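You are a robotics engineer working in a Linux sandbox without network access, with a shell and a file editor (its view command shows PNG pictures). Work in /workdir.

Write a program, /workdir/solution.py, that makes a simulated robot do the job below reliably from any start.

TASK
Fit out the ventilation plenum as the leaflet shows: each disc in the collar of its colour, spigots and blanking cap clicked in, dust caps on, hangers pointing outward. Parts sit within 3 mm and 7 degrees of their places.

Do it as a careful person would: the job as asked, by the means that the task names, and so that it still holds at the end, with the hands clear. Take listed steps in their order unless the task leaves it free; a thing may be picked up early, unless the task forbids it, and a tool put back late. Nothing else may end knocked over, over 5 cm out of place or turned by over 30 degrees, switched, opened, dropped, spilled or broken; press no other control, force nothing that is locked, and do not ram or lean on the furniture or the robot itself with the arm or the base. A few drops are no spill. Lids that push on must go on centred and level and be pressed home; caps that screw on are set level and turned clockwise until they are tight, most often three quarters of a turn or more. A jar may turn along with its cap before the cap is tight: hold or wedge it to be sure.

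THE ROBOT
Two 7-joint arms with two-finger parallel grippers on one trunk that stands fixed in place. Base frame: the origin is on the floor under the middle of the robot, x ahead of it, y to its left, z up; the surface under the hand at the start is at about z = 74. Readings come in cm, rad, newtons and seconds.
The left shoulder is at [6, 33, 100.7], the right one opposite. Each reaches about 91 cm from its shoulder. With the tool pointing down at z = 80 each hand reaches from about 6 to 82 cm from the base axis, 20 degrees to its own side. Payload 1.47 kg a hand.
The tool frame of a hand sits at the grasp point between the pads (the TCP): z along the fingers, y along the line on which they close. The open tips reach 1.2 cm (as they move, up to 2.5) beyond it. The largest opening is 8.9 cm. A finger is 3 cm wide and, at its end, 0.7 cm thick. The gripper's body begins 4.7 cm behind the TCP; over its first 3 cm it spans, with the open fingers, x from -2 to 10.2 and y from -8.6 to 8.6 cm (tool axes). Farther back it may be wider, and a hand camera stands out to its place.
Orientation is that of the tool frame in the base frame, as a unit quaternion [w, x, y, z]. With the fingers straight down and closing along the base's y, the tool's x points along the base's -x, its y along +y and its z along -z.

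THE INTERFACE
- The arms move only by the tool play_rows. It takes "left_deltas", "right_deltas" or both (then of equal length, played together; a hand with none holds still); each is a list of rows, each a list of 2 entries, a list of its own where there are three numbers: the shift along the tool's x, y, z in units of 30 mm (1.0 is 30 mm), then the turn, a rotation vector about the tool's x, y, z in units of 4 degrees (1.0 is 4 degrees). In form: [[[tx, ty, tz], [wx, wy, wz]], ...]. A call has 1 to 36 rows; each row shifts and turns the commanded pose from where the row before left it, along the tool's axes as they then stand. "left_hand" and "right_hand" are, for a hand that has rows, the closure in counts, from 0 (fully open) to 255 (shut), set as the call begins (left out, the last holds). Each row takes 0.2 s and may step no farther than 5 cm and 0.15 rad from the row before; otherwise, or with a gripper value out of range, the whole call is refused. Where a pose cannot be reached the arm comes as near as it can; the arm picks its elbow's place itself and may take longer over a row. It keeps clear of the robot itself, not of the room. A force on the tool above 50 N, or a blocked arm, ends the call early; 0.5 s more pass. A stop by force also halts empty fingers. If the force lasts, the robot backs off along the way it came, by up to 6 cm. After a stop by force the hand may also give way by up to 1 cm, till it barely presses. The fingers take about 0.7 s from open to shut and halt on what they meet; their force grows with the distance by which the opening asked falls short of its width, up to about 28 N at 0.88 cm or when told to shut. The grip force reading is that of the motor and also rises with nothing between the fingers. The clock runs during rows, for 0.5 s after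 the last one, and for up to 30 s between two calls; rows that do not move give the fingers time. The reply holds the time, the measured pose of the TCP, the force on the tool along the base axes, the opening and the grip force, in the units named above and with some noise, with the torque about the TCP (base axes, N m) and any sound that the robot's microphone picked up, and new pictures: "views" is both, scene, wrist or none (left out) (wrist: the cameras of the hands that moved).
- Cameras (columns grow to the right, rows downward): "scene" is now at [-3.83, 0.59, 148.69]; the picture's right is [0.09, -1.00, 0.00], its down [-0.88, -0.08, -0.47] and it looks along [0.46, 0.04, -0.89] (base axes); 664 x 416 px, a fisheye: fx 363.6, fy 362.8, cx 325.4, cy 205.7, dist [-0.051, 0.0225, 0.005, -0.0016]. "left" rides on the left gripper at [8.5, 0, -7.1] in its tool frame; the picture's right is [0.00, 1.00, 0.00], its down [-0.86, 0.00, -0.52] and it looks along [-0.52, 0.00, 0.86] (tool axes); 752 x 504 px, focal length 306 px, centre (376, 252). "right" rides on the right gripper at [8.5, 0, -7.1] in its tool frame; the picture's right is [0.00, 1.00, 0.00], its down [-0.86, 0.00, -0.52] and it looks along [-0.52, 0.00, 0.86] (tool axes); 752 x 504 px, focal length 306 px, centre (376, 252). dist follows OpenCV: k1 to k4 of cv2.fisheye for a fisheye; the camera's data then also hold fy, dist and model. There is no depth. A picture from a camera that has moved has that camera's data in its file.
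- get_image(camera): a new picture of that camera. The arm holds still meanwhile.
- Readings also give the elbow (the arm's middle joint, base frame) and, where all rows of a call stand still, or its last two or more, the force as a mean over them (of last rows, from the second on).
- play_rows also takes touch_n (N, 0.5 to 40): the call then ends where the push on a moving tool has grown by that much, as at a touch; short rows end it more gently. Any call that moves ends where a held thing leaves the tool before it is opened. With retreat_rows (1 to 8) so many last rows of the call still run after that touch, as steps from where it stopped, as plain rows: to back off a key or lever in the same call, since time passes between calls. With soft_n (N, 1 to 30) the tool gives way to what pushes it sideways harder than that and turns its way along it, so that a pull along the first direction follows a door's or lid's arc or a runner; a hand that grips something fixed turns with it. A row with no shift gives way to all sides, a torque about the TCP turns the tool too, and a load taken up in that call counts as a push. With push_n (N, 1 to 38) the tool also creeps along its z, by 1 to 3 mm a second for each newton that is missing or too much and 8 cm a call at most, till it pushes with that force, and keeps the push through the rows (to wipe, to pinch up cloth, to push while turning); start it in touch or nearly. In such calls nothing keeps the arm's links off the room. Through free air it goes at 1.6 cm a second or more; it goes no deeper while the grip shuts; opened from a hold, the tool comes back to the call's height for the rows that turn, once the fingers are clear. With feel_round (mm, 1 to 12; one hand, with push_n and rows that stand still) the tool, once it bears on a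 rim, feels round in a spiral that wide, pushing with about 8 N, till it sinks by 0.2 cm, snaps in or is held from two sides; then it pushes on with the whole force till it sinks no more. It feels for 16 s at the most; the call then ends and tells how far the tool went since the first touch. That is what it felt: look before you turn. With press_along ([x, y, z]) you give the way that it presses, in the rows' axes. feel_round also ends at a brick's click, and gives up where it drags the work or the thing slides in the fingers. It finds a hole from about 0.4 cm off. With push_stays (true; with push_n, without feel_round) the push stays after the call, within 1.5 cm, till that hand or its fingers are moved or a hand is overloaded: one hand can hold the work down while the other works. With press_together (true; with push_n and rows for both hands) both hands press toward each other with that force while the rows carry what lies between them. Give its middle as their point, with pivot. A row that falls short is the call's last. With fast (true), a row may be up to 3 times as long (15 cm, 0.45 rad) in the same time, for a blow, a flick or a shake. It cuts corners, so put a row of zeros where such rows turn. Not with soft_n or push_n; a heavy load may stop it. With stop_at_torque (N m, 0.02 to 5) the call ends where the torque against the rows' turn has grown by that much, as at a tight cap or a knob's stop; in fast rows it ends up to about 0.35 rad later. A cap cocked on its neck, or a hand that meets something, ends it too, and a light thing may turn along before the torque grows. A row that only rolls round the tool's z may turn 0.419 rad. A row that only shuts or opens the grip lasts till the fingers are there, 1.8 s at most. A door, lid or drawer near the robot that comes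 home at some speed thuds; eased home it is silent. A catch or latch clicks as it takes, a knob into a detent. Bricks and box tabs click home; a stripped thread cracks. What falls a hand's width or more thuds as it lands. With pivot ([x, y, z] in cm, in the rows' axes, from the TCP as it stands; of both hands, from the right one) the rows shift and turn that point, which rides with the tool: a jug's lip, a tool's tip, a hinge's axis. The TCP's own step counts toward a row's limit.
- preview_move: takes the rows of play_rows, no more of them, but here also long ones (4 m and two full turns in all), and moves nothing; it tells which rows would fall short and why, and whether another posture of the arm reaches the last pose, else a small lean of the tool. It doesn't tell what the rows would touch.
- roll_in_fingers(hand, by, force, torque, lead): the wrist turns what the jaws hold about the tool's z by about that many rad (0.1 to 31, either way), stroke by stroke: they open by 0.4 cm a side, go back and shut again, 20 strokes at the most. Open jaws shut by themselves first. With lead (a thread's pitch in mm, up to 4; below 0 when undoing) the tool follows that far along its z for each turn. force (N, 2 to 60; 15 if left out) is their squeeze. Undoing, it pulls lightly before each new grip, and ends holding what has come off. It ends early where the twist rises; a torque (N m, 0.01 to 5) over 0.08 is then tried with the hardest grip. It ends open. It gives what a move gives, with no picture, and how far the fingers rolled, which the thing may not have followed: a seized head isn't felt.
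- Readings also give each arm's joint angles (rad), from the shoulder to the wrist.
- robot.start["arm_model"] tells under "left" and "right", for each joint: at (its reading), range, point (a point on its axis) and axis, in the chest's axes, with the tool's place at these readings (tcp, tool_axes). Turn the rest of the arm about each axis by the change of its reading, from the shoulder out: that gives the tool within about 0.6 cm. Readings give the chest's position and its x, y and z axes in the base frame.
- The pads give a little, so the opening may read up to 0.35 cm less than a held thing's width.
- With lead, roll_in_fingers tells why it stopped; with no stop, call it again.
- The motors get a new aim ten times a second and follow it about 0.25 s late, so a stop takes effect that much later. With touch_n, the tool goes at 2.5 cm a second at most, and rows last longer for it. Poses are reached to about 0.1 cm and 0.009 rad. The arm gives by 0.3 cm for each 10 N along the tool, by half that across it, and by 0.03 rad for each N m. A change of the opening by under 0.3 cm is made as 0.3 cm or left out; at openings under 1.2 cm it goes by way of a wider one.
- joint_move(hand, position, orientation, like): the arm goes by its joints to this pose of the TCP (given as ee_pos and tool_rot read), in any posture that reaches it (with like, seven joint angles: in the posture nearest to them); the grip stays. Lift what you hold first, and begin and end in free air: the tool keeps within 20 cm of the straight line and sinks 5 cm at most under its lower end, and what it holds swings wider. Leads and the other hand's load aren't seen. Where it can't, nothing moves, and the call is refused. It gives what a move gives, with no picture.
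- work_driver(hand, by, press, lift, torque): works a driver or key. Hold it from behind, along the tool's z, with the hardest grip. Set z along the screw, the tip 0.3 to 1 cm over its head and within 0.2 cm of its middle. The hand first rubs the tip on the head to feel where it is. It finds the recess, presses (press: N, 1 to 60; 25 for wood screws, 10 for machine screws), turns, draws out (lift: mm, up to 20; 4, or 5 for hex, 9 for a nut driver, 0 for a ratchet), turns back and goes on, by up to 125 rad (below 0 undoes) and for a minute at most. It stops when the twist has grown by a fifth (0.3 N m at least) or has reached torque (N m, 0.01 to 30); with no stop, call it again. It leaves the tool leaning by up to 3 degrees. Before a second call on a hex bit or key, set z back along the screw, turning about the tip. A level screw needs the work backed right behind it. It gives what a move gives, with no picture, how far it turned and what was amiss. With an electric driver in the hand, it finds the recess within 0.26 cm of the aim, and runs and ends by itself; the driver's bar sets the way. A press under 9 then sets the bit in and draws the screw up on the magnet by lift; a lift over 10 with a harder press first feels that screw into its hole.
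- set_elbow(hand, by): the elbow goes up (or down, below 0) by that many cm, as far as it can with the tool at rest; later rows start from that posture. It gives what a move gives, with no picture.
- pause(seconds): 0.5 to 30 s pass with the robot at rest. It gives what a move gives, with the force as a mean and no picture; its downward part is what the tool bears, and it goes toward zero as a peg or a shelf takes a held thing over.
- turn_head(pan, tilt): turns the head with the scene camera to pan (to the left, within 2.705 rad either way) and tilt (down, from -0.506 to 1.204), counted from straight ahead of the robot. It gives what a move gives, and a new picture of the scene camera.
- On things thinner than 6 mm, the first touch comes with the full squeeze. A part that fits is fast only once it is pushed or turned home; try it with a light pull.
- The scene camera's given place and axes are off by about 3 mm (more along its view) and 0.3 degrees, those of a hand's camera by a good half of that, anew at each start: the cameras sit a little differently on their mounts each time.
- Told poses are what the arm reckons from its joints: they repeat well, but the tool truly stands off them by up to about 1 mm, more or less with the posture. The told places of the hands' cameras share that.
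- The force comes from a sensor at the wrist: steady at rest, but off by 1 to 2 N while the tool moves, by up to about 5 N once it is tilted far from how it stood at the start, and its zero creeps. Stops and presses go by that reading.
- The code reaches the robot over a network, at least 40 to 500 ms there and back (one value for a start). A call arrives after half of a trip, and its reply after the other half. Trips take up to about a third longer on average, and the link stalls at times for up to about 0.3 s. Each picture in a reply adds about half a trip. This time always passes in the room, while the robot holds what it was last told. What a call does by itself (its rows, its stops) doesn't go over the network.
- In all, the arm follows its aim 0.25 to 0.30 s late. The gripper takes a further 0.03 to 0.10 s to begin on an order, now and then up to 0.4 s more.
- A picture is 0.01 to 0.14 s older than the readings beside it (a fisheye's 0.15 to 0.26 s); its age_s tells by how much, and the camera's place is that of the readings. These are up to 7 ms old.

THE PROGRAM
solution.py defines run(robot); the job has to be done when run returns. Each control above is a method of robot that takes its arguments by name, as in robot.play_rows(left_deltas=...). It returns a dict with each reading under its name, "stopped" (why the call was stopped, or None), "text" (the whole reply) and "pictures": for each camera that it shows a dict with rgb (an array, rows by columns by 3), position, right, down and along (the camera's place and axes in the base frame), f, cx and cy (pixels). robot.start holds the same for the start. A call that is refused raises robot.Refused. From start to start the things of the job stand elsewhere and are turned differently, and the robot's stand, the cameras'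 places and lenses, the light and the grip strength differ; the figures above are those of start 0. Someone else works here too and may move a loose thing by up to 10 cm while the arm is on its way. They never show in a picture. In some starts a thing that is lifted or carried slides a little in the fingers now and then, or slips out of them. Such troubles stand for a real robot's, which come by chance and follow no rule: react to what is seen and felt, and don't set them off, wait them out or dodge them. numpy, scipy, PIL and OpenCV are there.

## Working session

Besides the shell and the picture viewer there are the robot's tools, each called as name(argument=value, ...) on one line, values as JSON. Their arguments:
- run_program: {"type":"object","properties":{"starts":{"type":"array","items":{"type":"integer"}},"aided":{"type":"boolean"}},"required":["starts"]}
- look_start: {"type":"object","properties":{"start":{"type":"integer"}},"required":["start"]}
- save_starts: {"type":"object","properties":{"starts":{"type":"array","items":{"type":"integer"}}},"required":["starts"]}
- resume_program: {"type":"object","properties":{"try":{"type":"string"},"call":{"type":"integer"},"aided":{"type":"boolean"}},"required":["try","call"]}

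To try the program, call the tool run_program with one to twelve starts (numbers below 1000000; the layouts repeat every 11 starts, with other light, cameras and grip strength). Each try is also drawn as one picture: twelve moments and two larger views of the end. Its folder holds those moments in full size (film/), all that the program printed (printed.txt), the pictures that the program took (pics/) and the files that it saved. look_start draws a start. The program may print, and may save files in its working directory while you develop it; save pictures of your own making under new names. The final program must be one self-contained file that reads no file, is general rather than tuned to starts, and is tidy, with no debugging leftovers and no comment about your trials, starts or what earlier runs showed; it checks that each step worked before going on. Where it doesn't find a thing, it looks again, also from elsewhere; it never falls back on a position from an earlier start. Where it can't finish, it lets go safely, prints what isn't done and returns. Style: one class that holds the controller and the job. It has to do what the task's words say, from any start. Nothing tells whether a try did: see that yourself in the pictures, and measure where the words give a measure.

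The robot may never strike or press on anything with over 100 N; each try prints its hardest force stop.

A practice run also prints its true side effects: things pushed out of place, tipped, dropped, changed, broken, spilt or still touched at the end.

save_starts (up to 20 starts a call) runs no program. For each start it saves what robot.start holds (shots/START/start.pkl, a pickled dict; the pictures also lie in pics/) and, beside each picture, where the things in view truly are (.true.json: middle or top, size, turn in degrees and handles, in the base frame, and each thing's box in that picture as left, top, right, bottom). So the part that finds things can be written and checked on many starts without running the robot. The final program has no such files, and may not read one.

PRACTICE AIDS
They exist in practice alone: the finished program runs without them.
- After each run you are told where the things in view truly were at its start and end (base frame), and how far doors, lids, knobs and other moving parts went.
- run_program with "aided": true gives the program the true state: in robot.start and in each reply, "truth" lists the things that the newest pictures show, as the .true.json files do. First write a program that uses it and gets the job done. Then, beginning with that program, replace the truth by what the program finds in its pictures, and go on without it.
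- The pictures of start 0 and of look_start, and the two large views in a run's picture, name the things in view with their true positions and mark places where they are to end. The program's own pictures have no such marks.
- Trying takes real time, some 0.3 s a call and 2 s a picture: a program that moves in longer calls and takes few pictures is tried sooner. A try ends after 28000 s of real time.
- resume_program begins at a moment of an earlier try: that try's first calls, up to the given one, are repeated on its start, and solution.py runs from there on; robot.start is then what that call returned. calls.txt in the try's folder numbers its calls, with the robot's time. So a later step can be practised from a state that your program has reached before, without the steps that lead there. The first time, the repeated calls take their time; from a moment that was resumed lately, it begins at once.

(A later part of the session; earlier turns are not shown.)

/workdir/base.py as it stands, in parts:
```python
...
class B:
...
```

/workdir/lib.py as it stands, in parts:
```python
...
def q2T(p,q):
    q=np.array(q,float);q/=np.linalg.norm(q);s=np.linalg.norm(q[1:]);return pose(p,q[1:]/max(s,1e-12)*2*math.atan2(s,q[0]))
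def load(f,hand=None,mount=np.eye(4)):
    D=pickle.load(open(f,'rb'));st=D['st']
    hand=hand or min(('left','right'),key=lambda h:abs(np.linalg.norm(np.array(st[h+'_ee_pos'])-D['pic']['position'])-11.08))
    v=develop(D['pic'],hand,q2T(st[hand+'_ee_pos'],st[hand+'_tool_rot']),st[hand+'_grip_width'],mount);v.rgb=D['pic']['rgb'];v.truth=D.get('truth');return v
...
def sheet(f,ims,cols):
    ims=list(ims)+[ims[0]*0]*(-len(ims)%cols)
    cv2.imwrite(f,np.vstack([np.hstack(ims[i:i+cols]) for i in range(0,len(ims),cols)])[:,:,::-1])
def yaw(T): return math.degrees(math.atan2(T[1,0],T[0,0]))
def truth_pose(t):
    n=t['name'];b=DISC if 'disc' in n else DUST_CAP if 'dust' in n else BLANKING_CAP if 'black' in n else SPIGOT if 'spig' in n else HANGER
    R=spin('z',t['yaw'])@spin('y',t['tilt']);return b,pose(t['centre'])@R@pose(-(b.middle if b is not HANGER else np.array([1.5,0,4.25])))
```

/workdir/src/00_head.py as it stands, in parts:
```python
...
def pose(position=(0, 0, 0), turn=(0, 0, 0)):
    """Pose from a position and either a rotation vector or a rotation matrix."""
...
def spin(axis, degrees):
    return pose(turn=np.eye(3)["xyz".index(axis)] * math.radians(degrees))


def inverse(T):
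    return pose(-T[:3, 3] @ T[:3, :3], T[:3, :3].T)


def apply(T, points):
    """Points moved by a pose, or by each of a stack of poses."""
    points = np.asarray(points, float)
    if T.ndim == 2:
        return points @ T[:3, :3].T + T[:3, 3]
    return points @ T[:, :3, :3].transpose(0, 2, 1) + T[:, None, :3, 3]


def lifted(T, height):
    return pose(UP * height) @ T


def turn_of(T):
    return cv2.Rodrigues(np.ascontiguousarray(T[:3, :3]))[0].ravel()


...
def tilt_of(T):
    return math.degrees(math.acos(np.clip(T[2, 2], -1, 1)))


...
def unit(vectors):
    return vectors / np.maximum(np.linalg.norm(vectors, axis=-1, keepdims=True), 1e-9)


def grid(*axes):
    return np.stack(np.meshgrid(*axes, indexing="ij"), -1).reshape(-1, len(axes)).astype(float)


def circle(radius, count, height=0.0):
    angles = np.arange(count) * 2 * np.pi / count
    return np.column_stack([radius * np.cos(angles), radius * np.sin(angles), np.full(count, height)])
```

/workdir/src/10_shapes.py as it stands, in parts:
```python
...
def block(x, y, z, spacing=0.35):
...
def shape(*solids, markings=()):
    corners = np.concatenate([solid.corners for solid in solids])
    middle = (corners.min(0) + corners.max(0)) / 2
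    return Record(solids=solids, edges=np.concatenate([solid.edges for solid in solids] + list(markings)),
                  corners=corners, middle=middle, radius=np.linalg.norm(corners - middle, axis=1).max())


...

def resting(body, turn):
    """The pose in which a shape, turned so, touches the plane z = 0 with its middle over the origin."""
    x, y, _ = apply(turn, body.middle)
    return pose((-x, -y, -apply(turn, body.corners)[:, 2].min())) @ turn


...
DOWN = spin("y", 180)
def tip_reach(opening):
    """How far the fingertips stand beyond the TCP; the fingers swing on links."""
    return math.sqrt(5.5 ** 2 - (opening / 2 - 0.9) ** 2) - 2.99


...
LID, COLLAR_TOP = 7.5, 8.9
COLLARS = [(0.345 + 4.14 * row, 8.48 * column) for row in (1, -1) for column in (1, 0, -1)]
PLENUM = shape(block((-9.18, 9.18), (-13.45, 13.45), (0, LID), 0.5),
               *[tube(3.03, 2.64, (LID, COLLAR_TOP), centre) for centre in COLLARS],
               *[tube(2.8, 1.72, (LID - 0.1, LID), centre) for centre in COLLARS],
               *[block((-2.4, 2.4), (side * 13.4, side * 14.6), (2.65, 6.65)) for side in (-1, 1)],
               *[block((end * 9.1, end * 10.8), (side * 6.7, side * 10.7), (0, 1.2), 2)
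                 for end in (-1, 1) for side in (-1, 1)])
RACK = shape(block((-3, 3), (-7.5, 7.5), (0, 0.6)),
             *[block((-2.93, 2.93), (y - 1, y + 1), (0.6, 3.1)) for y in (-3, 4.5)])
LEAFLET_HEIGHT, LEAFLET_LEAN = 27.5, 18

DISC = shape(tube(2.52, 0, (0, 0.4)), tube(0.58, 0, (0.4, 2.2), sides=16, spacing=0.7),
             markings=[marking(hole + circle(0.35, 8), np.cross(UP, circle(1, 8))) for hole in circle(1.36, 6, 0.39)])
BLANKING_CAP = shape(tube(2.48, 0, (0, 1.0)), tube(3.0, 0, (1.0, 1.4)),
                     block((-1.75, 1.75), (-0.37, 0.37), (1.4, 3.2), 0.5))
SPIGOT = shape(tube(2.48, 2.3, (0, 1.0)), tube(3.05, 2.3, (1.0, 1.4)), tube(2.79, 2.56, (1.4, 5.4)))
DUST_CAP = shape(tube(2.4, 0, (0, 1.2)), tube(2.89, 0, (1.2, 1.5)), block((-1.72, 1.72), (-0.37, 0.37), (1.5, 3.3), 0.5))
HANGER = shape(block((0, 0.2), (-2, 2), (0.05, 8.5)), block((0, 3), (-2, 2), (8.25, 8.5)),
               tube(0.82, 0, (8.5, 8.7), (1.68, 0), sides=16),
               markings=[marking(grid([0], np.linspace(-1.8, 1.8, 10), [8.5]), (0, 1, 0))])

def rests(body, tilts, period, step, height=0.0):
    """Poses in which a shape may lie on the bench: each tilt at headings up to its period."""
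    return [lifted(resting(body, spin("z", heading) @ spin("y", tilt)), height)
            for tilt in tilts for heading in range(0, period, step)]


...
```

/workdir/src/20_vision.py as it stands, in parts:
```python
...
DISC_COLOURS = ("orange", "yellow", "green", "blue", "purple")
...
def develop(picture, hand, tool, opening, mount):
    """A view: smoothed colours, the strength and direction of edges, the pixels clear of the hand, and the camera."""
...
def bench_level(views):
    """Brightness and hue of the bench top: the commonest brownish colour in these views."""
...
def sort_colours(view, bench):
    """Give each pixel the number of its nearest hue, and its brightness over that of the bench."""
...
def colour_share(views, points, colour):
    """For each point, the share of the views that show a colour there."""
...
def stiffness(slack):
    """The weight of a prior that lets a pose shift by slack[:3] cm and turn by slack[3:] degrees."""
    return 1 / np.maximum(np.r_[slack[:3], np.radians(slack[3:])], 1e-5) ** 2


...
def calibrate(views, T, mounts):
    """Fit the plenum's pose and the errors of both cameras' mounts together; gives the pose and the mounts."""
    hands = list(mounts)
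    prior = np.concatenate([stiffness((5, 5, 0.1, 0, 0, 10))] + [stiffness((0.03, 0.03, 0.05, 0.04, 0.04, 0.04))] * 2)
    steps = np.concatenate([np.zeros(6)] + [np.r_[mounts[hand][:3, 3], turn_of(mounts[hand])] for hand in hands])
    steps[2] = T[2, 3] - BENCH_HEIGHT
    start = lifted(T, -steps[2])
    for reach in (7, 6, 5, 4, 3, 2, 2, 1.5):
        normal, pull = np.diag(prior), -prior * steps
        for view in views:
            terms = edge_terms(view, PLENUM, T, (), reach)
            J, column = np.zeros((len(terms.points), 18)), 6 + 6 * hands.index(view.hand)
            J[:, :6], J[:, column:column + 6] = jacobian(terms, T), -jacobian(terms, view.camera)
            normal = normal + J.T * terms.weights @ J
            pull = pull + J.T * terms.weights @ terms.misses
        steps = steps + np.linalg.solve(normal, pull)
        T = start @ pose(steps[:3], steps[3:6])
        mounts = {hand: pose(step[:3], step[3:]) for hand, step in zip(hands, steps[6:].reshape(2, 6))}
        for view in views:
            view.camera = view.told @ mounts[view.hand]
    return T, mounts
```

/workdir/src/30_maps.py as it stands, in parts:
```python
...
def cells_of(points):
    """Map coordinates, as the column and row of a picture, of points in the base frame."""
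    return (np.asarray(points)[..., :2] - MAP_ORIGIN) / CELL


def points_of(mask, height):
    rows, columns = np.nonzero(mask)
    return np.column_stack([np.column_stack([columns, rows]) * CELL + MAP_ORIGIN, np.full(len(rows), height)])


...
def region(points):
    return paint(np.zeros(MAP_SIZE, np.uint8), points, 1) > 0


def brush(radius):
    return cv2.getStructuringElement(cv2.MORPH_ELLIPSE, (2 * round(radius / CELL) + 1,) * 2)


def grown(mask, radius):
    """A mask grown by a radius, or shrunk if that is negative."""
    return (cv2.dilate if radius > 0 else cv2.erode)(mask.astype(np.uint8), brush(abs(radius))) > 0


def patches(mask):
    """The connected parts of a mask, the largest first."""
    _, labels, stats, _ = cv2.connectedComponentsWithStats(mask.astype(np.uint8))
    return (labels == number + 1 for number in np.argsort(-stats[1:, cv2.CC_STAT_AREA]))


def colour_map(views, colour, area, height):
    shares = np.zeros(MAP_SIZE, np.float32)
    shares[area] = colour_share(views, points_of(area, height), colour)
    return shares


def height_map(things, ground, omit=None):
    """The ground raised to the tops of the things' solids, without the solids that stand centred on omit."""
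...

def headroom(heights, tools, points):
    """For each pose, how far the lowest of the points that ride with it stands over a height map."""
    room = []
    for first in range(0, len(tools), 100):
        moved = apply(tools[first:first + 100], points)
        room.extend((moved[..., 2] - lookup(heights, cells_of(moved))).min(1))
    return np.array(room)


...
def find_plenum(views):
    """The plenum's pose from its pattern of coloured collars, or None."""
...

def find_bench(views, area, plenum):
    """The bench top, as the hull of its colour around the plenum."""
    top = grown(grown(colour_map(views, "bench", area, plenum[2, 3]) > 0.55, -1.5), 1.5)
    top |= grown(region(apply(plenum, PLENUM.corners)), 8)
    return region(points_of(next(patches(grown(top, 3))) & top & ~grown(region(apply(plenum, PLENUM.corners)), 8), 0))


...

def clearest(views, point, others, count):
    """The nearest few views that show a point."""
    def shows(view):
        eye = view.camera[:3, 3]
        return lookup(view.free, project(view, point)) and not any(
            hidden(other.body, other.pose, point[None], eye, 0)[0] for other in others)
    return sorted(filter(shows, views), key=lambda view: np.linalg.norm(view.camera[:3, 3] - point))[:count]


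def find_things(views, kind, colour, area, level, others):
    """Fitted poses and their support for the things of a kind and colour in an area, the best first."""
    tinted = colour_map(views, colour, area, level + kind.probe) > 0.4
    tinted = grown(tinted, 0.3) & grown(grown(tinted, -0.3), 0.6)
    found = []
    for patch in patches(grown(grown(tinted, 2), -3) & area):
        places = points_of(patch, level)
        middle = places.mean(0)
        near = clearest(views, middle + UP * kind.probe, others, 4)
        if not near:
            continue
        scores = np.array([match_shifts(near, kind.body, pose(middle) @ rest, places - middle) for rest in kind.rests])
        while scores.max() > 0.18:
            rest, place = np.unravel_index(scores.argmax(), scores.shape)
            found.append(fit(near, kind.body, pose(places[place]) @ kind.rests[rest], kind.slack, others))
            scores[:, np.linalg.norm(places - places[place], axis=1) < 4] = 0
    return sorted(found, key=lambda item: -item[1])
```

View /workdir/v/a.png

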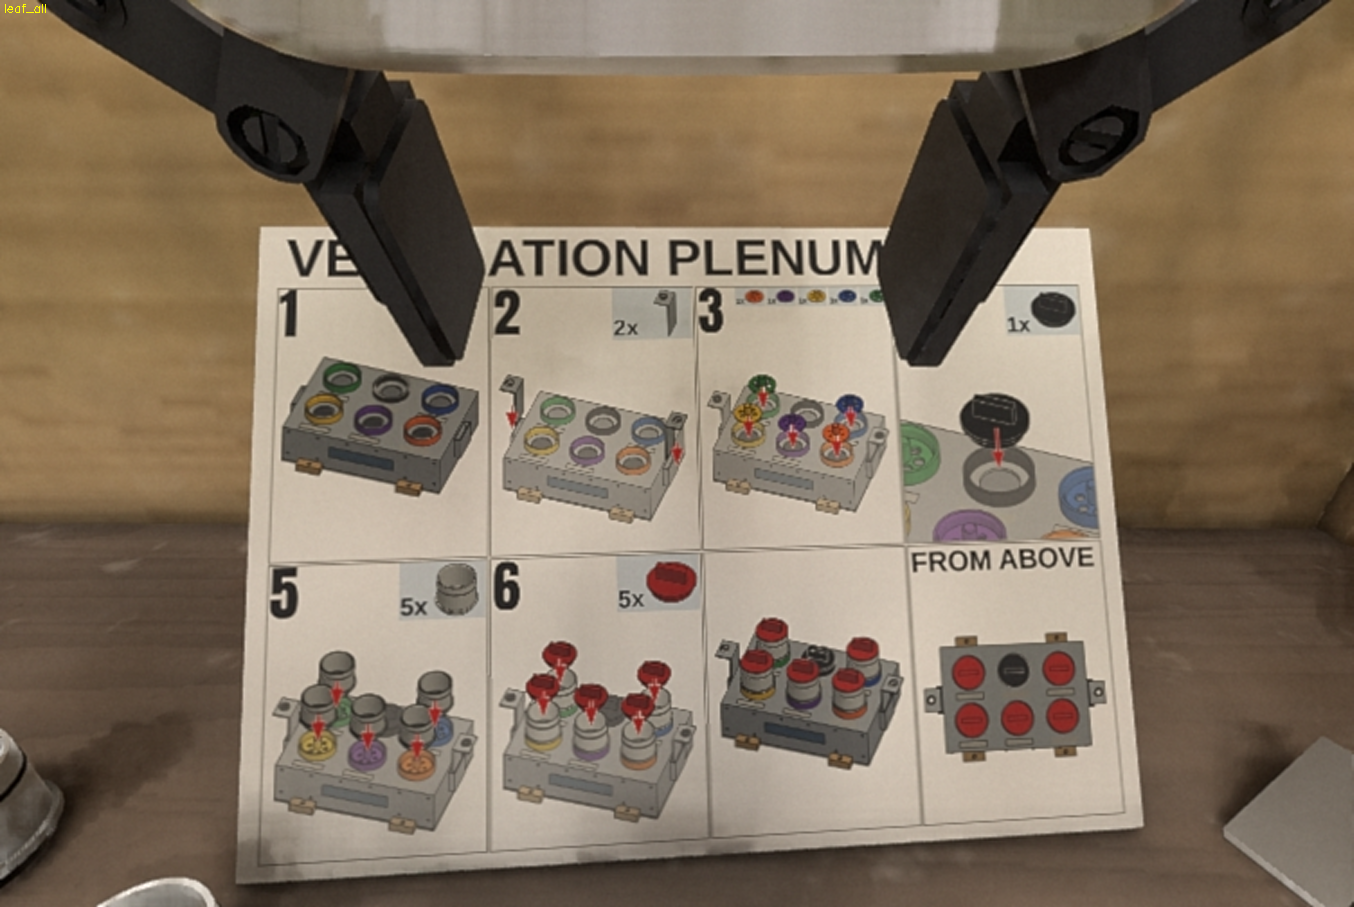

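```bash
cd /workdir && cat t7.py t10.py; python t7.py 2>&1 | tail -40 | cut -c1-250
```

```text
from lib import *
from scipy.spatial import cKDTree
fs=sorted(glob.glob('runs/004_start0/L_*.pkl')+glob.glob('runs/004_start0/sleeveL*.pkl')+glob.glob('runs/005_start0/s_*.pkl'))
vs=[load(f) for f in fs]
T,m=calibrate(vs,pose((42.4,14.2,74)),dict(left=np.eye(4),right=np.eye(4)));print(T[:3,3],yaw(T))
for h in m: print(h,m[h][:3,3],np.degrees(turn_of(m[h])))
pickle.dump((T,m),open('cal0.pkl','wb'))
more=[load(f) for f in glob.glob('runs/005_start0/*_pre.pkl')+glob.glob('runs/003_start0/pl_*.pkl')+glob.glob('runs/003_start0/h1*.pkl')+glob.glob('runs/003_start0/sp.pkl')]
for v in more: v.camera=v.told@m[v.hand]
import json
truth={(t['name'],tuple(t['centre'])):t for v in vs for t in v.truth or []}
things=[Record(name=k[0],body=truth_pose(t)[0],pose=truth_pose(t)[1]) for k,t in truth.items()]
def dimfit(make,p,items,slack,label):
    # items: (views,T,others); each view gets own small shift
    p=np.array(p,float);p0=p.copy();items=[[v,T,o] for v,T,o in items]
    for reach in(4,3,2,2,1.5,1.5):
        b=make(*p);tree=cKDTree(b.edges[:,0]);N=np.eye(len(p))/.1**2;g=(p0-p)/.1**2;D=[];rs=[]
        for i in range(len(p)):
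            q=p.copy();q[i]+=1e-4;D.append((make(*q).edges[:,0]-b.edges[:,0])/1e-4)
        D=np.array(D)
        for it in items:
            v,T,o=it;T,s=fit([v],b,T,slack,o,reaches=(reach,reach));it[1]=T
            t=edge_terms(v,b,T,o,reach)
            if len(t.points)<20 or s<.3: continue
            k=tree.query(apply(inverse(T),t.points))[1];Jp=np.einsum('pnk,nk->np',D[:,k]@T[:3,:3].T,t.slopes);J=jacobian(t,T);w=t.weights
            A=J.T*w@J+np.diag(stiffness(slack));B=J.T*w@Jp;Ai=np.linalg.inv(A)
            N+=Jp.T*w@Jp-B.T@Ai@B;g+=Jp.T*w@t.misses-B.T@Ai@(J.T*w@t.misses);rs.append(s)
        p+=np.linalg.solve(N,g)
    print(label,len(rs),round(np.mean(rs),2),p0,'\n   ->',p,'\n   sd',np.sqrt(np.diag(np.linalg.inv(N))))
def its(word,maxd=33):
    return [(v,t.pose,[Record(body=PLENUM,pose=T)]+[o for o in things if o is not t]) for t in things if word in t.name for v in vs+more if np.linalg.norm(v.camera[:3,3]-t.pose[:3,3])<maxd and len(outline(v,t.body,t.pose)[0])>40]
S=(.2,.2,.01,0,0,3)
dimfit(lambda r,h,kr,kh,hr,hc:shape(tube(r,0,(0,h),spacing=9),tube(kr,0,(h,kh),sides=16,spacing=.55),markings=[marking(hole+circle(hr,10),np.cross(UP,circle(1,10))) for hole in circle(hc,6,h)]),(2.5,.4,.6,2.2,.35,1.45),its('disc',38),S,'disc')
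cap=lambda r0,z0,r,z1,l,w,h:shape(tube(r0,0,(0,z0),spacing=9),tube(r,0,(z0,z1),spacing=9),block((-l,l),(-w,w),(z1,h),.37))
dimfit(cap,(2.45,1.2,2.9,1.5,1.7,.4,3.3),its('dust',38),S,'dust')
dimfit(cap,(2.55,1.0,3.0,1.4,1.8,.4,3.2),its('black',45),S,'black')
dimfit(lambda r0,z0,rf,z1,r,ri,h:shape(tube(r0,2.3,(0,z0),spacing=9),tube(rf,2.3,(z0,z1),spacing=9),tube(r,ri,(z1,h),spacing=.45)),(2.53,1,3.05,1.4,2.8,2.55,5.4),its('spig',38),S,'spig')
dimfit(lambda t,w,l,f,ft,gr,gx,gh:shape(block((0,t),(-w,w),(8.5-l,8.5),.37),block((0,f),(-w,w),(8.5-ft,8.5),.37),tube(gr,0,(8.5,8.5+gh),(gx,0),sides=16),markings=[marking(grid([0],np.linspace(-1.8,1.8,10),[8.5]),(0,1,0))]),(.3,2,8.5,3,.25,.85,1.7,.15),its('hanger',38),(.2,.2,.05,1,1,3),'hanger')
dimfit(lambda a,b,h,w,t,u,y1,y2:shape(block((-a,a),(-b,b),(0,h),.37),*[block((-w,w),(y-t,y+t),(h,u),.37) for y in(y1,y2)]),(3,7.5,.6,2.95,1,3.2,-3,4.5),[(v,T@pose((9,-26.75,0)),[]) for v in vs+more if v.hand=='right'],S,'rack')
dimfit(lambda W,L,ro,ri,ct,px,py,off,rh,sw,sy,s1,s0:shape(block((-W,W),(-L,L),(0,7.5),.53),*[tube(ro,ri,(7.5,ct),(off+px*i,py*j),spacing=.5) for i in(1,-1) for j in(1,0,-1)],*[tube(2.8,rh,(7.4,7.5),(off+px*i,py*j)) for i in(1,-1) for j in(1,0,-1)],*[block((-sw,sw),(s*13.4,s*sy),(s0,s1),.37) for s in(-1,1)]),(9.17,13.43,3.03,2.65,8.88,4.14,8.48,.345,1.72,2.4,14.57,6.6,2.65),[(v,T,[]) for v in vs],(.1,.1,.03,.2,.2,.3),'plenum')
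from lib import *
ims=[];ims2=[]
for k in(4,0,9):
    vs=[load(f) for f in sorted(glob.glob(f'runs/005_start{k}/s_*.pkl'))]
    for h in('left','right'):
        b=bench_level([v for v in vs if v.hand==h])
        for v in vs:
            if v.hand==h: sort_colours(v,b)
    for v in vs[1],vs[4]:
        im=np.array([(120,80,50),(200,200,200),(200,150,0),(255,0,0),(255,128,0),(255,255,0),(0,255,0),(0,0,255),(200,0,255)],np.uint8)[v.hues]
        im[v.brightness>12]//=2;im[v.brightness>20,2]=255
        ims2.append(cv2.resize(im,(600,400),interpolation=0))
    if k==4:
        t=[t for v in vs for t in v.truth if 'hanger' in t['name'] and t['centre'][0]>55][0];b,T=truth_pose(t)
        for v in vs[3:]:
            ims.append(draw(v,[(b,T)],w=600,h=400,S=5));u=project(v,apply(T,(0,0,4.)));print(lookup(log_levels(v.colours),u)-bench_level([v]))
sheet('v/a.png',ims+ims2,3)
[42.55 14.14 73.96] 0.095080891802343
left [ 0.03  0.04 -0.48] [ 0.05  0.08 -0.01]
right [-0.22  0.04  0.26] [-0.08 -0.15  0.11]
disc 26 0.7 [2.5  0.4  0.6  2.2  0.35 1.45] 
   -> [2.55 0.06 0.6  1.94 0.37 1.36] 
   sd [0.   0.01 0.01 0.02 0.   0.01]
dust 10 0.71 [2.45 1.2  2.9  1.5  1.7  0.4  3.3 ] 
   -> [2.36 1.4  2.89 1.47 1.73 0.35 3.24] 
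   sd [0.02 0.03 0.01 0.03 0.01 0.01 0.03]
black 5 0.57 [2.55 1.   3.   1.4  1.8  0.4  3.2 ] 
   -> [2.67 1.01 2.99 1.5  1.73 0.3  3.29] 
   sd [0.04 0.05 0.01 0.05 0.02 0.02 0.05]
spig 15 0.65 [2.53 1.   3.05 1.4  2.8  2.55 5.4 ] 
   -> [2.34 1.31 3.06 1.44 2.78 2.57 5.54] 
   sd [0.02 0.02 0.01 0.02 0.   0.01 0.02]
hanger 11 0.66 [0.3  2.   8.5  3.   0.25 0.85 1.7  0.15] 
   -> [0.06 2.02 8.36 3.01 0.12 0.82 1.65 0.25] 
   sd [0.03 0.01 0.03 0.05 0.02 0.02 0.03 0.02]
rack 8 0.69 [ 3.    7.5   0.6   2.95  1.    3.2  -3.    4.5 ] 
   -> [ 2.99  7.5   0.58  2.91  1.02  3.05 -3.    4.52] 
   sd [0.01 0.01 0.03 0.01 0.01 0.02 0.01 0.01]
plenum 18 0.88 [ 9.17 13.43  3.03  2.65  8.88  4.14  8.48  0.34  1.72  2.4  14.57  6.6   2.65] 
   -> [ 9.18 13.45  3.03  2.64  8.9   4.14  8.48  0.34  1.72  2.41 14.61  6.64  2.65] 
   sd [0.   0.01 0.   0.   0.01 0.   0.   0.   0.   0.01 0.01 0.02 0.03]
```

```bash
cd /workdir && python - <<'E'
import re
s=open('src/10_shapes.py').read()
i=s.index('def rests(body')
s=s[:i].rstrip()+'\n'
s=s.replace('''def resting(body, turn):
    """The pose in which a shape, turned so, touches the plane z = 0 with its middle over the origin."""
    x, y, _ = apply(turn, body.middle)
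    return pose((-x, -y, -apply(turn, body.corners)[:, 2].min())) @ turn
''','''def resting(body, turn, centre):
    """The pose in which a shape, turned so, touches the plane z = 0 with a point of it over the origin."""
    x, y, _ = apply(turn, centre)
    return pose((-x, -y, -apply(turn, body.corners)[:, 2].min())) @ turn
''')
s=s.replace('LEAFLET_HEIGHT, LEAFLET_LEAN = 27.5, 18','LEAFLET_WIDTH, LEAFLET_HEIGHT, LEAFLET_LEAN = 43, 27.5, 18')
s+='''

def rests(body, tilts, period, step, centre=None, height=0.0):
    """Poses in which a shape may lie on the bench: each tilt at headings up to its period."""
    centre = body.middle if centre is None else centre
    return [lifted(resting(body, spin("z", heading) @ spin("y", tilt), centre), height)
            for tilt in tilts for heading in range(0, period, step)]


def grasp(point, lean, bite, width):
    """The tool's pose, leaning about its closing line, with its fingertips bite cm past a point."""
    return pose(point) @ spin("y", lean) @ DOWN @ pose((0, 0, bite - tip_reach(width)))


def grip(width, play, period, choices):
    """Ways to hold a part: for each choice of grasp and cost, a row of the tool poses that its symmetry makes alike."""
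    tools = [[spin("z", heading) @ tool for heading in range(0, 360, period)] for tool, _ in choices]
    return Record(width=width, opening=round(width + play, 1), tools=np.array(tools),
                  costs=np.array([cost for _, cost in choices]))


def top_grip(width, floor, bite, period, headings=(0,)):
    """Grasps from above on a knob, rib or tube, with the fingertips just clear of the plate under it."""
    choices = []
    for lean, heading in itertools.product(range(-30, 31, 10), headings):
        height = floor + 0.25 + 1.5 * abs(math.sin(math.radians(lean))) + bite * math.cos(math.radians(lean))
        choices.append((spin("z", heading) @ grasp((0, 0, height), lean, bite, width), (lean / 18) ** 2))
    return grip(width, 1.3, period, choices)


def rim_grip(width, height, bite, period):
    """Grasps from all sides across a round part's rim, for moving it about."""
    return grip(width, 1.4, period, [(spin("z", heading) @ grasp((0, 0, height), lean, bite, width), 1.0)
                                     for heading in range(0, period, 20) for lean in range(0, 360, 15)])


def hanger_grip(points, leans, bites):
    """Grasps across a hanger's width; the camera is best placed where it sees the back of the plate."""
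    return grip(4.0, 1.4, 360, [(grasp(point, -lean, bite, 4.0) @ spin("z", flip),
                                 ((lean - 32) / 30) ** 2 + flip / 120 + (max(bites) - bite))
                                for point in points for lean in leans for bite in bites for flip in (0, 180)])


# How each kind of thing is found:
#   probe: the height at which its colour shows; spread: how far from that colour its rests are centred;
#   slack: how far a fit may move it from a pose of rest.
# How it is fitted:
#   grips: the first is for fitting it, the others only for moving it about; seat: its height on the plenum;
#   entry: how deep it goes in; push: the force that takes it home; clicks: whether that is heard.
FLAT, FREE = (0.5, 0.5, 0.03, 0, 0, 5), (0.5, 0.5, 0.3, 4, 4, 5)
HANGER_BEND = (0.6, 0, 7.6)
RACK_KIND = Record(body=RACK, probe=1.0, spread=-1, slack=FLAT, rests=rests(RACK, [0], 360, 6))
KINDS = {
    "hanger": Record(
        body=HANGER, probe=2.0, spread=0.9, slack=FREE,
        rests=rests(HANGER, [71, 82, 93], 360, 8, HANGER_BEND) + rests(HANGER, [65], 360, 8, HANGER_BEND, 0.3),
        grips=[hanger_grip([HANGER_BEND], range(12, 53, 5), (0.6, 0.9, 1.2)),
               hanger_grip([HANGER_BEND, (0.1, 0, 6), (0.1, 0, 4.5)], range(-180, 180, 15), (0.5, 0.9))],
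        seat=2.95, entry=3.7, push=5, clicks=False),
    "disc": Record(
        body=DISC, probe=0.4, spread=-1, slack=FLAT, rests=rests(DISC, [0], 60, 10),
        grips=[top_grip(1.2, 0.4, 0.7, 60, range(0, 60, 15))],
        seat=LID, entry=1.4, push=6, clicks=False),
    "blanking cap": Record(
        body=BLANKING_CAP, probe=1.4, spread=-1, slack=FLAT, rests=rests(BLANKING_CAP, [0], 180, 10),
        grips=[top_grip(0.8, 1.4, 0.7, 180), rim_grip(6.0, 1.2, 0.4, 180)],
        seat=LID + 0.4, entry=1.0, push=36, clicks=True),
    "spigot": Record(
        body=SPIGOT, probe=2.5, spread=-1, slack=FLAT, rests=rests(SPIGOT, [0], 1, 1),
        grips=[top_grip(5.6, 1.4, 1.6, 15), rim_grip(5.6, 3.4, 1.0, 15)],
        seat=LID + 0.4, entry=1.0, push=36, clicks=True),
    "dust cap": Record(
        body=DUST_CAP, probe=1.5, spread=-1, slack=FLAT, rests=rests(DUST_CAP, [0], 180, 10),
        grips=[top_grip(0.8, 1.5, 0.7, 180), rim_grip(5.8, 1.35, 0.4, 180)],
        seat=LID + 4.6, entry=1.2, push=22, clicks=False),
}
'''
open('src/10_shapes.py','w').write(s)

s=open('src/30_maps.py').read()
i=s.index('def find_bench(');j=s.index('def clearest(')
s=s[:i]+'''def collar_colours(views, plenum):
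    """The colour of each collar."""
    colours = DISC_COLOURS + ("black",)
    rims = [apply(plenum, circle(2.85, 24, COLLAR_TOP) + (*centre, 0)) for centre in COLLARS]
    shares = [{colour: colour_share(views, rim, colour).mean() for colour in colours} for rim in rims]
    return max(itertools.permutations(colours), key=lambda order: sum(map(dict.get, shares, order)))


def find_bench(views, plenum):
    """The bench top, as the hull of its colour around the plenum."""
    area = region(apply(plenum, grid((-26, 45), (-70, 70), [0])))
    top = grown(grown(colour_map(views, "bench", area, plenum[2, 3]) > 0.55, -1.5), 1.5)
    middle = grown(region(apply(plenum, PLENUM.corners)), 8)
    return region(points_of(next(patches(grown(top | middle, 3))) & (top | middle), 0))


def find_leaflet(views, area, level):
    """The leaflet as a stair of blocks behind its foot line, or None."""
    white = grown(grown(colour_map(views, "white", area, level) > 0.6, -0.3), 0.3)
    filled = grown(grown(white, 4), -4)
    core = grown(filled, -3)
    if not core.any():
        return None
    hull = cv2.convexHull(points_of(grown(next(patches(core)), 4.5) & white, 0)[:, :2].astype(np.float32))
    corners = cv2.approxPolyDP(hull, 1.2, True)[:, 0].astype(float)
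    a, b = min(zip(corners, np.roll(corners, -1, axis=0)), key=lambda side: side[1][1] - side[0][1])
    half = LEAFLET_WIDTH / 2 + 1 + abs(np.linalg.norm(b - a) - LEAFLET_WIDTH) / 2
    steps = [block((height * math.tan(math.radians(LEAFLET_LEAN)), 20), (-half, half),
                   (0, min(height + 2.5, LEAFLET_HEIGHT)), 50) for height in np.arange(0, LEAFLET_HEIGHT, 2.5)]
    heading = math.degrees(math.atan2(b[0] - a[0], a[1] - b[1]))
    return Record(body=shape(*steps), pose=pose((*(a + b) / 2, level)) @ spin("z", heading))


'''+s[j:]
s=s.replace("for patch in patches(grown(grown(tinted, 2), -3) & area):","for patch in patches(grown(grown(tinted, 2), kind.spread - 2) & area):")
s=s.replace('''def headroom(heights''','''def widened(heights, margin):
    return cv2.dilate(heights, brush(margin))


def headroom(heights''')
open('src/30_maps.py','w').write(s)
s=open('src/20_vision.py').read()
s=s.replace("stiffness((5, 5, 0.1, 0, 0, 10))","stiffness((5, 5, 0.03, 0, 0, 10))")
open('src/20_vision.py','w').write(s)
E
cat > src/40_arm.py <<'E'


# ---------------------------------------------------------------- the arms

SIDES = {"left": 1, "right": -1}


def arm_model(start, hand):
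    """An arm's joints and tool in the base frame, as they stand at the joint angles of the start."""
    model, chest = start["arm_model"][hand], pose(start["chest position"], np.transpose(start["chest axes"]))
    points, axes = apply(chest, model["point"]), unit(np.array(model["axis"]) @ chest[:3, :3].T)
    twists = np.zeros((7, 4, 4))
    twists[:, :3, :3], twists[:, :3, 3] = np.cross(np.eye(3), axes[:, None]), np.cross(points, axes)
    tool = chest @ pose(model["tcp"], turn_of(np.transpose(model["tool_axes"])))
    return Record(at=np.array(model["at"]), points=points, axes=axes, twists=twists, tool=tool,
                  roll_sense=np.sign(axes[6] @ tool[:3, 2]))


def postures(arm, tools):
    """Joint angles with the elbow up for a stack of tool poses, and how far each pose is missed."""
    used = [0, 1, 3, 4, 5]
    angles = np.tile([0, 0.2, 0, 1.7, 0, 1.2, 0], (len(tools), 1))
    wrist = tools[:, :3, 3] - 20 * tools[:, :3, 2] - arm.points[0]
    angles[:, 0] = arm.axes[0, 2] * np.arctan2(wrist[:, 1], wrist[:, 0])
    for _ in range(10):
        links = [np.tile(np.eye(4), (len(tools), 1, 1))]
        for twist, change in zip(arm.twists, (angles - arm.at).T[..., None, None]):
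            links.append(links[-1] @ (np.eye(4) + np.sin(change) * twist + (1 - np.cos(change)) * (twist @ twist)))
        reached = links[7] @ arm.tool
        axes = np.stack([links[joint][:, :3, :3] @ arm.axes[joint] for joint in used], 1)
        levers = reached[:, None, :3, 3] - np.hstack([apply(links[joint], arm.points[[joint]]) for joint in used])
        J = np.concatenate([np.cross(axes, levers), 20 * np.cross(axes, reached[:, None, :3, 2])], 2)
        miss = np.hstack([(tools - reached)[:, :3, 3], 20 * (tools - reached)[:, :3, 2]])
        angles[:, used] += np.linalg.solve(J @ J.transpose(0, 2, 1) + np.eye(5), J @ miss[..., None])[..., 0].clip(-0.5, 0.5)
        angles[:, 3] = angles[:, 3].clip(min=0.45)
    sine, cosine = ((tools[:, :3, 0] * reached[:, :3, axis]).sum(1) for axis in (1, 0))
    angles[:, 6] = arm.roll_sense * np.arctan2(sine, cosine)
    return angles, np.linalg.norm(miss, axis=1)


def strain(arm, tools):
    """How awkward each tool pose is for an arm; infinite where it is out of reach."""
    angles, miss = postures(arm, tools)
    _, shoulder, _, elbow, twist, wrist, roll = angles.T
    reached = ((miss < 0.1) & (shoulder > -1.1) & (elbow > 0.55) & (elbow < 2.95)
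               & (np.abs(twist) < 1.3) & (wrist > 0.3) & (np.abs(roll) < 2.85))
    return np.where(reached, (roll / 2.6) ** 4 + (twist / 1.3) ** 4 + ((elbow - 1.8) / 1.2) ** 4, np.inf)


def way_between(A, B, roll=0.0, count=90):
    """Poses along the straight line from A to B, with the wrist rolling by so many rad on the way."""
    swing = turn_of(B @ pose(turn=-roll * UP) @ inverse(A))
    way = np.array([pose(turn=share * swing) @ A @ pose(turn=share * roll * UP) for share in np.linspace(0, 1, count)])
    way[:, :3, 3] = np.linspace(A[:3, 3], B[:3, 3], count)
    return way


def arched(way, levels):
    """A way raised, in one gentle arch, to at least these heights of the tool."""
    apart = np.linalg.norm(way[:, None, :2, 3] - way[:, :2, 3], axis=2)
    levels = (np.maximum(levels, way[:, 2, 3]) - 0.6 * apart).max(1)
    way = way.copy()
    way[:, 2, 3] = np.minimum(np.maximum.accumulate(levels), np.maximum.accumulate(levels[::-1])[::-1])
    return way


def eased(way):
    """The poses of a way at which fast rows end, so that the tool starts and stops gently."""
    shifts = np.linalg.norm(np.diff(way[:, :3, 3], axis=0), axis=1)
    turns = np.linalg.norm(np.diff(way[:, :3, :3], axis=0), axis=(1, 2)) / math.sqrt(2)
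    done = np.r_[0, np.cumsum(np.maximum(shifts / 6, turns / 0.24))]
    if done[-1] < 0.003:
        return []
    shares = np.linspace(0, 1, math.ceil(done[-1] + 0.8) + 1)[1:]
    return list(way[np.searchsorted(done, (3 - 2 * shares) * shares ** 2 * done[-1] - 1e-9)])


def row_between(A, B):
    step = inverse(A) @ B
    return [(step[:3, 3] / 3).tolist(), (np.degrees(turn_of(step)) / 4).tolist()]
E
cat > t9.py <<'E'
from lib import *
ims=[]
for k in map(int,sys.argv[1:]):
    t0=time.time()
    vs=[load(f) for f in sorted(glob.glob(f'runs/005_start{k}/s_*.pkl'))]
    st=pickle.load(open(f'shots/{k}/start.pkl','rb'))
    vs+=[develop(st['pictures'][h],h,q2T(st[h+'_ee_pos'],st[h+'_tool_rot']),st[h+'_grip_width'],np.eye(4)) for h in SIDES]
    for h in('left','right'):
        b=bench_level([v for v in vs if v.hand==h])
        for v in vs:
            if v.hand==h: sort_colours(v,b)
    T=find_plenum(vs);T0=T
    T,m=calibrate(vs,T,dict(left=np.eye(4),right=np.eye(4)));print(k,'plenum',T[:3,3],round(yaw(T),2),[c[:2] for c in collar_colours(vs,T)],[m[h][:3,3] for h in m],round(time.time()-t0,1))
    bench=find_bench(vs,T);P=Record(body=PLENUM,pose=T)
    free=bench&~grown(region(apply(T,PLENUM.solids[0].corners)),.3)
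    L=find_leaflet(vs,free&~grown(region(apply(T,PLENUM.corners)),5),74);print('  leaflet',L.pose[:3,3]-T[:3,3],round(yaw(L.pose),1),round(L.body.corners[:,1].max()*2,1))
    free&=~grown(region(apply(L.pose,L.body.corners)),1)
    truth={(t['name'],tuple(t['centre'])):t for v in vs[:6] for t in v.truth or []};things=[P,L];out=[]
    for name,col,n in [('rack','wood',1)]+[('disc',c,1) for c in DISC_COLOURS]+[('dust cap','red',5),('spigot','grey',5),('blanking cap','black',1),('hanger','grey',2)]:
        K=KINDS.get(name,RACK_KIND)
        t1=time.time();f=find_things(vs,K,col,free,74,[P]);s=f'{col} {name} {time.time()-t1:.1f}s:'
        for i,(Q,sup) in enumerate(f[:n+1]):
            b=K.body;c=apply(Q,b.middle if name!='hanger' else (1.5,0,4.25))
            tt=min([t for t in truth.values() if name in t['name']],key=lambda t:np.linalg.norm(t['centre']-c),default=None)
            e=np.linalg.norm(tt['centre']-c) if tt else -1;per={'disc':60,'hanger':360,'spigot':1}.get(name,180)
            s+=f' {sup:.2f}/{e:.1f}'+(f"/t{tilt_of(Q):.0f},{tt['tilt']}" if name=='hanger' and tt and e<2 else '')
            if i<n and sup>.3:
                things.append(Record(body=b,pose=Q))
                if name in('spigot','blanking cap'): free&=~region(apply(Q,circle(3.5,16)))
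        if name in('hanger','spigot','blanking cap'): out.append(s)
    print('  ',' | '.join(out),len(things),round(time.time()-t0,1))
    H=height_map(things,np.where(bench,74,70).astype(np.float32));ims.append(cv2.applyColorMap(np.clip((H-70)*14,0,255).astype(np.uint8),cv2.COLORMAP_TURBO).transpose(1,0,2)[::-1,::-1,::-1])
sheet('v/a%s.png'%sys.argv[1],ims,3)
E
export OMP_NUM_THREADS=1 OPENBLAS_NUM_THREADS=1; (python t9.py 0 1 2 3 4 5 > /tmp/a.txt 2>&1 & python t9.py 6 7 8 9 10 > /tmp/b.txt 2>&1; wait); cat /tmp/a.txt /tmp/b.txt
```

```text
0 plenum [42.6  14.15 73.9 ] 0.09 ['gr', 'bl', 'bl', 'ye', 'pu', 'or'] [array([-0.03,  0.03, -0.49]), array([-0.21,  0.03,  0.24])] 1.5
  leaflet [23.15 -5.    0.1 ] 2.8 57.7
   grey spigot 0.4s: 0.70/53.7 0.67/0.2 0.66/63.7 0.66/0.2 0.64/0.3 0.18/11.8 | black blanking cap 0.1s: 0.71/0.2 | grey hanger 24.2s: 0.64/0.4/t70,71 0.62/0.3/t71,71 0.46/32.3 21 28.3
1 plenum [57.62 -6.01 74.04] -0.03 ['gr', 'bl', 'bl', 'ye', 'pu', 'or'] [array([0.04, 0.1 , 0.03]), array([ 0.03, -0.04,  0.12])] 1.5
  leaflet [27.18 -3.59 -0.04] -7.7 47.4
   grey spigot 0.6s: 0.70/53.4 0.68/0.1 0.68/0.1 0.67/0.1 0.66/49.2 0.26/21.9 | black blanking cap 0.2s: 0.71/0.2 | grey hanger 20.6s: 0.68/0.2/t70,71 0.66/0.4/t71,71 0.49/27.6 21 25.3
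2 plenum [57.48 -1.08 73.99] 0.13 ['gr', 'bl', 'bl', 'ye', 'pu', 'or'] [array([-0.22,  0.03,  0.08]), array([ 0.05, -0.06, -0.12])] 1.4
  leaflet [25.07 -4.02  0.01] -1.3 47.8
   grey spigot 0.6s: 0.69/0.1 0.67/29.6 0.67/52.4 0.63/0.2 0.59/0.1 0.25/12.3 | black blanking cap 0.1s: 0.58/0.2 | grey hanger 21.0s: 0.41/22.7 0.37/37.0 0.36/24.6 21 25.6
3 plenum [62.63 -0.95 74.04] 0.02 ['gr', 'bl', 'bl', 'ye', 'pu', 'or'] [array([ 0.02, -0.07,  0.21]), array([-0.08,  0.06, -0.09])] 1.4
  leaflet [23.97 -7.6  -0.04] -2.5 47.5
   grey spigot 0.5s: 0.67/0.2 0.65/0.2 0.64/0.1 0.61/0.1 0.60/0.1 0.25/11.7 | black blanking cap 0.1s: 0.60/0.2 | grey hanger 24.9s: 0.62/0.3/t67,67 0.62/8.0 0.61/0.3/t71,71 21 29.3
4 plenum [47.48  9.01 74.01] 0.01 ['gr', 'bl', 'bl', 'ye', 'pu', 'or'] [array([-0.02,  0.04,  0.14]), array([-0.05,  0.02, -0.07])] 1.5
  leaflet [25.92  0.14 -0.01] 6.1 48.5
   grey spigot 0.4s: 0.68/0.1 0.63/57.4 0.61/38.5 0.57/0.1 0.24/1.0 0.21/12.9 | black blanking cap 0.3s: 0.66/0.1 0.24/13.6 | grey hanger 22.7s: 0.58/0.3/t70,71 0.52/0.3/t70,71 0.42/15.0 20 27.6
5 plenum [57.61  8.9  74.  ] -0.05 ['gr', 'bl', 'bl', 'ye', 'pu', 'or'] [array([-0.04,  0.01, -0.18]), array([-0.  ,  0.01,  0.2 ])] 1.4
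  leaflet [24.34  6.85 -0.  ] -4.8 48.6
   grey spigot 0.4s: 0.73/0.2 0.71/0.1 0.69/0.2 0.67/61.5 0.67/49.3 0.23/21.3 | black blanking cap 0.1s: 0.71/0.1 | grey hanger 27.7s: 0.72/0.3/t78,75 0.63/0.2/t71,71 0.41/51.9 21 31.8
6 plenum [52.56  4.08 74.03] -0.08 ['gr', 'bl', 'bl', 'ye', 'pu', 'or'] [array([ 0.01, -0.02,  0.05]), array([-0.14,  0.03,  0.06])] 1.5
  leaflet [25.19 -3.33 -0.03] 4.7 47.4
   grey spigot 0.5s: 0.64/0.1 0.62/53.5 0.61/52.4 0.57/0.1 0.53/0.1 0.22/35.0 | black blanking cap 0.2s: 0.66/0.1 | grey hanger 21.0s: 0.71/0.3/t72,71 0.66/0.3/t81,82 0.58/0.3/t98,82 21 25.3
7 plenum [42.62  4.05 73.97] 0.08 ['gr', 'bl', 'bl', 'ye', 'pu', 'or'] [array([0.03, 0.01, 0.08]), array([-0.07,  0.09, -0.09])] 1.6
  leaflet [24.18  7.05  0.03] 3.9 52.5
   grey spigot 0.5s: 0.62/53.3 0.61/0.1 0.60/0.1 0.58/50.1 0.30/2.4 0.19/20.2 | black blanking cap 0.2s: 0.59/0.0 0.26/40.0 | grey hanger 22.1s: 0.67/0.3/t71,71 0.59/0.2/t71,71 0.56/14.9 20 26.7
8 plenum [57.5  -5.83 74.03] 0.1 ['gr', 'bl', 'bl', 'ye', 'pu', 'or'] [array([-0.06,  0.14,  0.11]), array([-0.02,  0.07,  0.14])] 1.4
  leaflet [27.45 -3.47 -0.03] -2.1 46.6
   grey spigot 0.4s: 0.67/0.2 0.62/0.2 0.60/0.2 0.59/44.8 0.56/59.3 0.27/15.5 | black blanking cap 0.1s: 0.33/0.1 | grey hanger 27.8s: 0.62/0.4/t71,71 0.59/0.2/t71,71 0.27/14.7 21 32.1
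9 plenum [57.63  9.08 74.15] 0.0 ['gr', 'bl', 'bl', 'ye', 'pu', 'or'] [array([ 0.18, -0.05,  0.25]), array([-0.03, -0.01,  0.12])] 1.4
  leaflet [24.47  9.07 -0.15] 0.0 50.5
   grey spigot 0.6s: 0.63/36.7 0.60/35.0 0.55/0.2 0.50/0.1 0.47/0.2 0.18/25.1 | black blanking cap 0.1s: 0.63/0.2 | grey hanger 22.7s: 0.65/0.2/t70,71 0.58/0.0/t70,71 0.43/0.6/t86,71 21 27.2
10 plenum [62.5  -0.88 73.92] 0.1 ['gr', 'bl', 'bl', 'ye', 'pu', 'or'] [array([ 0.06,  0.05, -0.18]), array([-0.07, -0.01, -0.01])] 1.5
  leaflet [22.6  -5.57  0.08] -3.4 48.0
   grey spigot 0.4s: 0.72/0.1 0.70/0.1 0.68/67.6 0.67/42.7 0.66/0.1 0.24/23.0 | black blanking cap 0.1s: 0.69/0.2 | grey hanger 26.9s: 0.80/0.3/t95,94 0.65/0.3/t95,93 0.63/0.1/t91,93 21 31.2
```

View /workdir/v/a0.png

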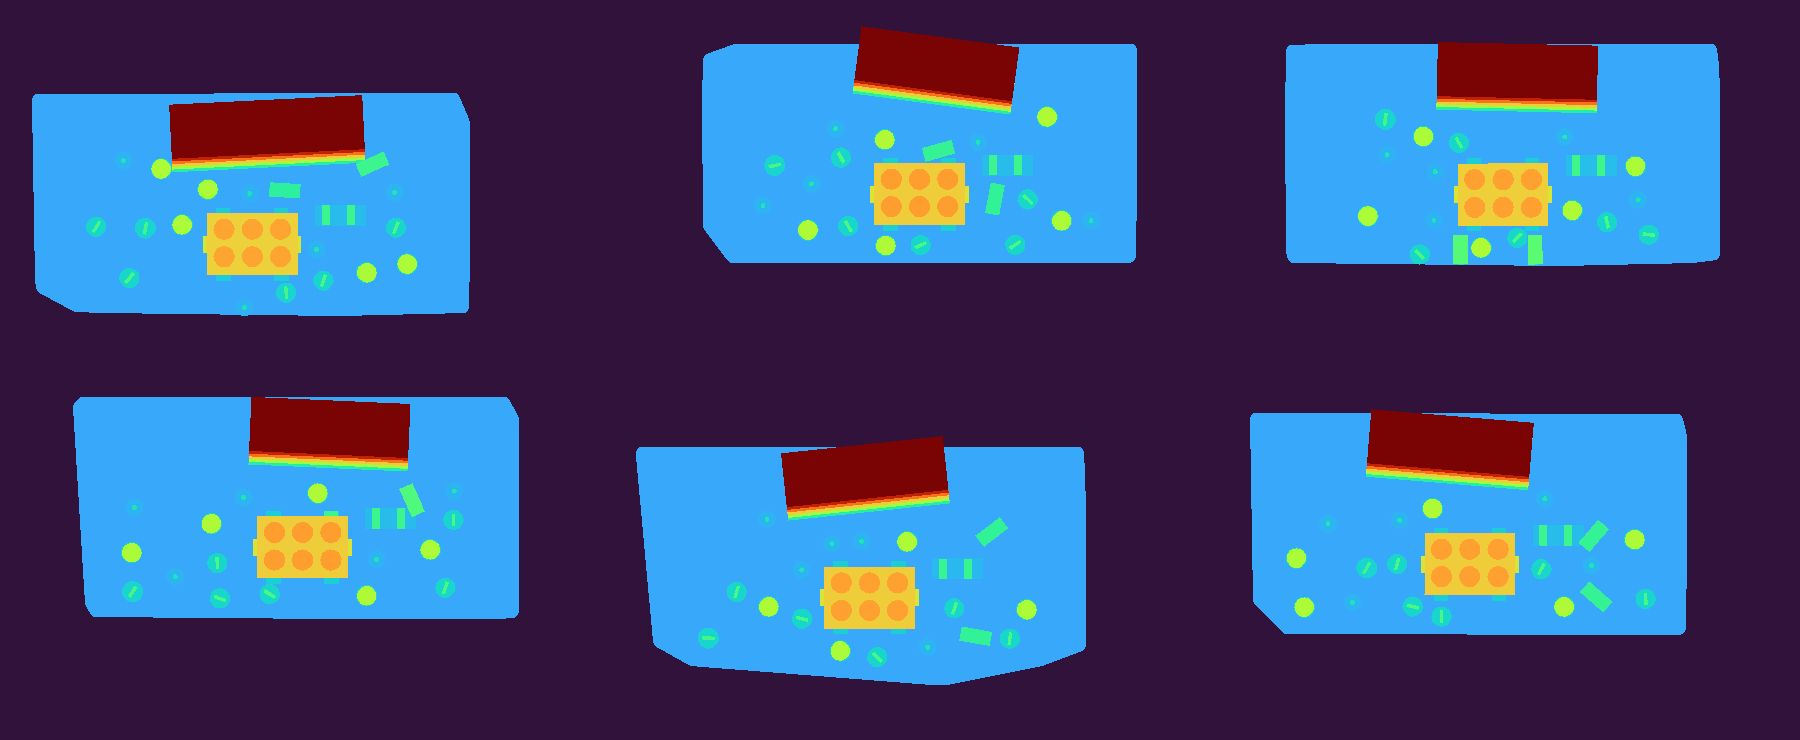

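```bash
cd /workdir && cat > t10.py <<'E'
from lib import *
ims=[]
for k in(2,3,4,7,8,0):
    vs=[load(f) for f in sorted(glob.glob(f'runs/005_start{k}/s_*.pkl'))]
    st=pickle.load(open(f'shots/{k}/start.pkl','rb'))
    vs+=[develop(st['pictures'][h],h,q2T(st[h+'_ee_pos'],st[h+'_tool_rot']),st[h+'_grip_width'],np.eye(4)) for h in SIDES]
    for h in('left','right'):
        b=bench_level([v for v in vs if v.hand==h])
        for v in vs:
            if v.hand==h: sort_colours(v,b)
    T=find_plenum(vs);bench=find_bench(vs,T)
    g=colour_map(vs,'grey',bench,76);w=colour_map(vs,'white',bench,74)
    im=np.dstack([g*120+(g>.4)*130,g*120+(w>.6)*130,g*120]).astype(np.uint8)
    for t in {tuple(t['centre']):t for v in vs[:6] for t in v.truth if 'hanger' in t['name']}.values():
        b,Q=truth_pose(t);cv2.polylines(im,[cv2.convexHull(cells_of(apply(Q,b.corners)).astype(np.int32))],True,(0,100,255))
    ims.append(im.transpose(1,0,2)[::-1,::-1])
sheet('v/a.png',ims,3)
E
python t10.py
```

```text
(no output)
```

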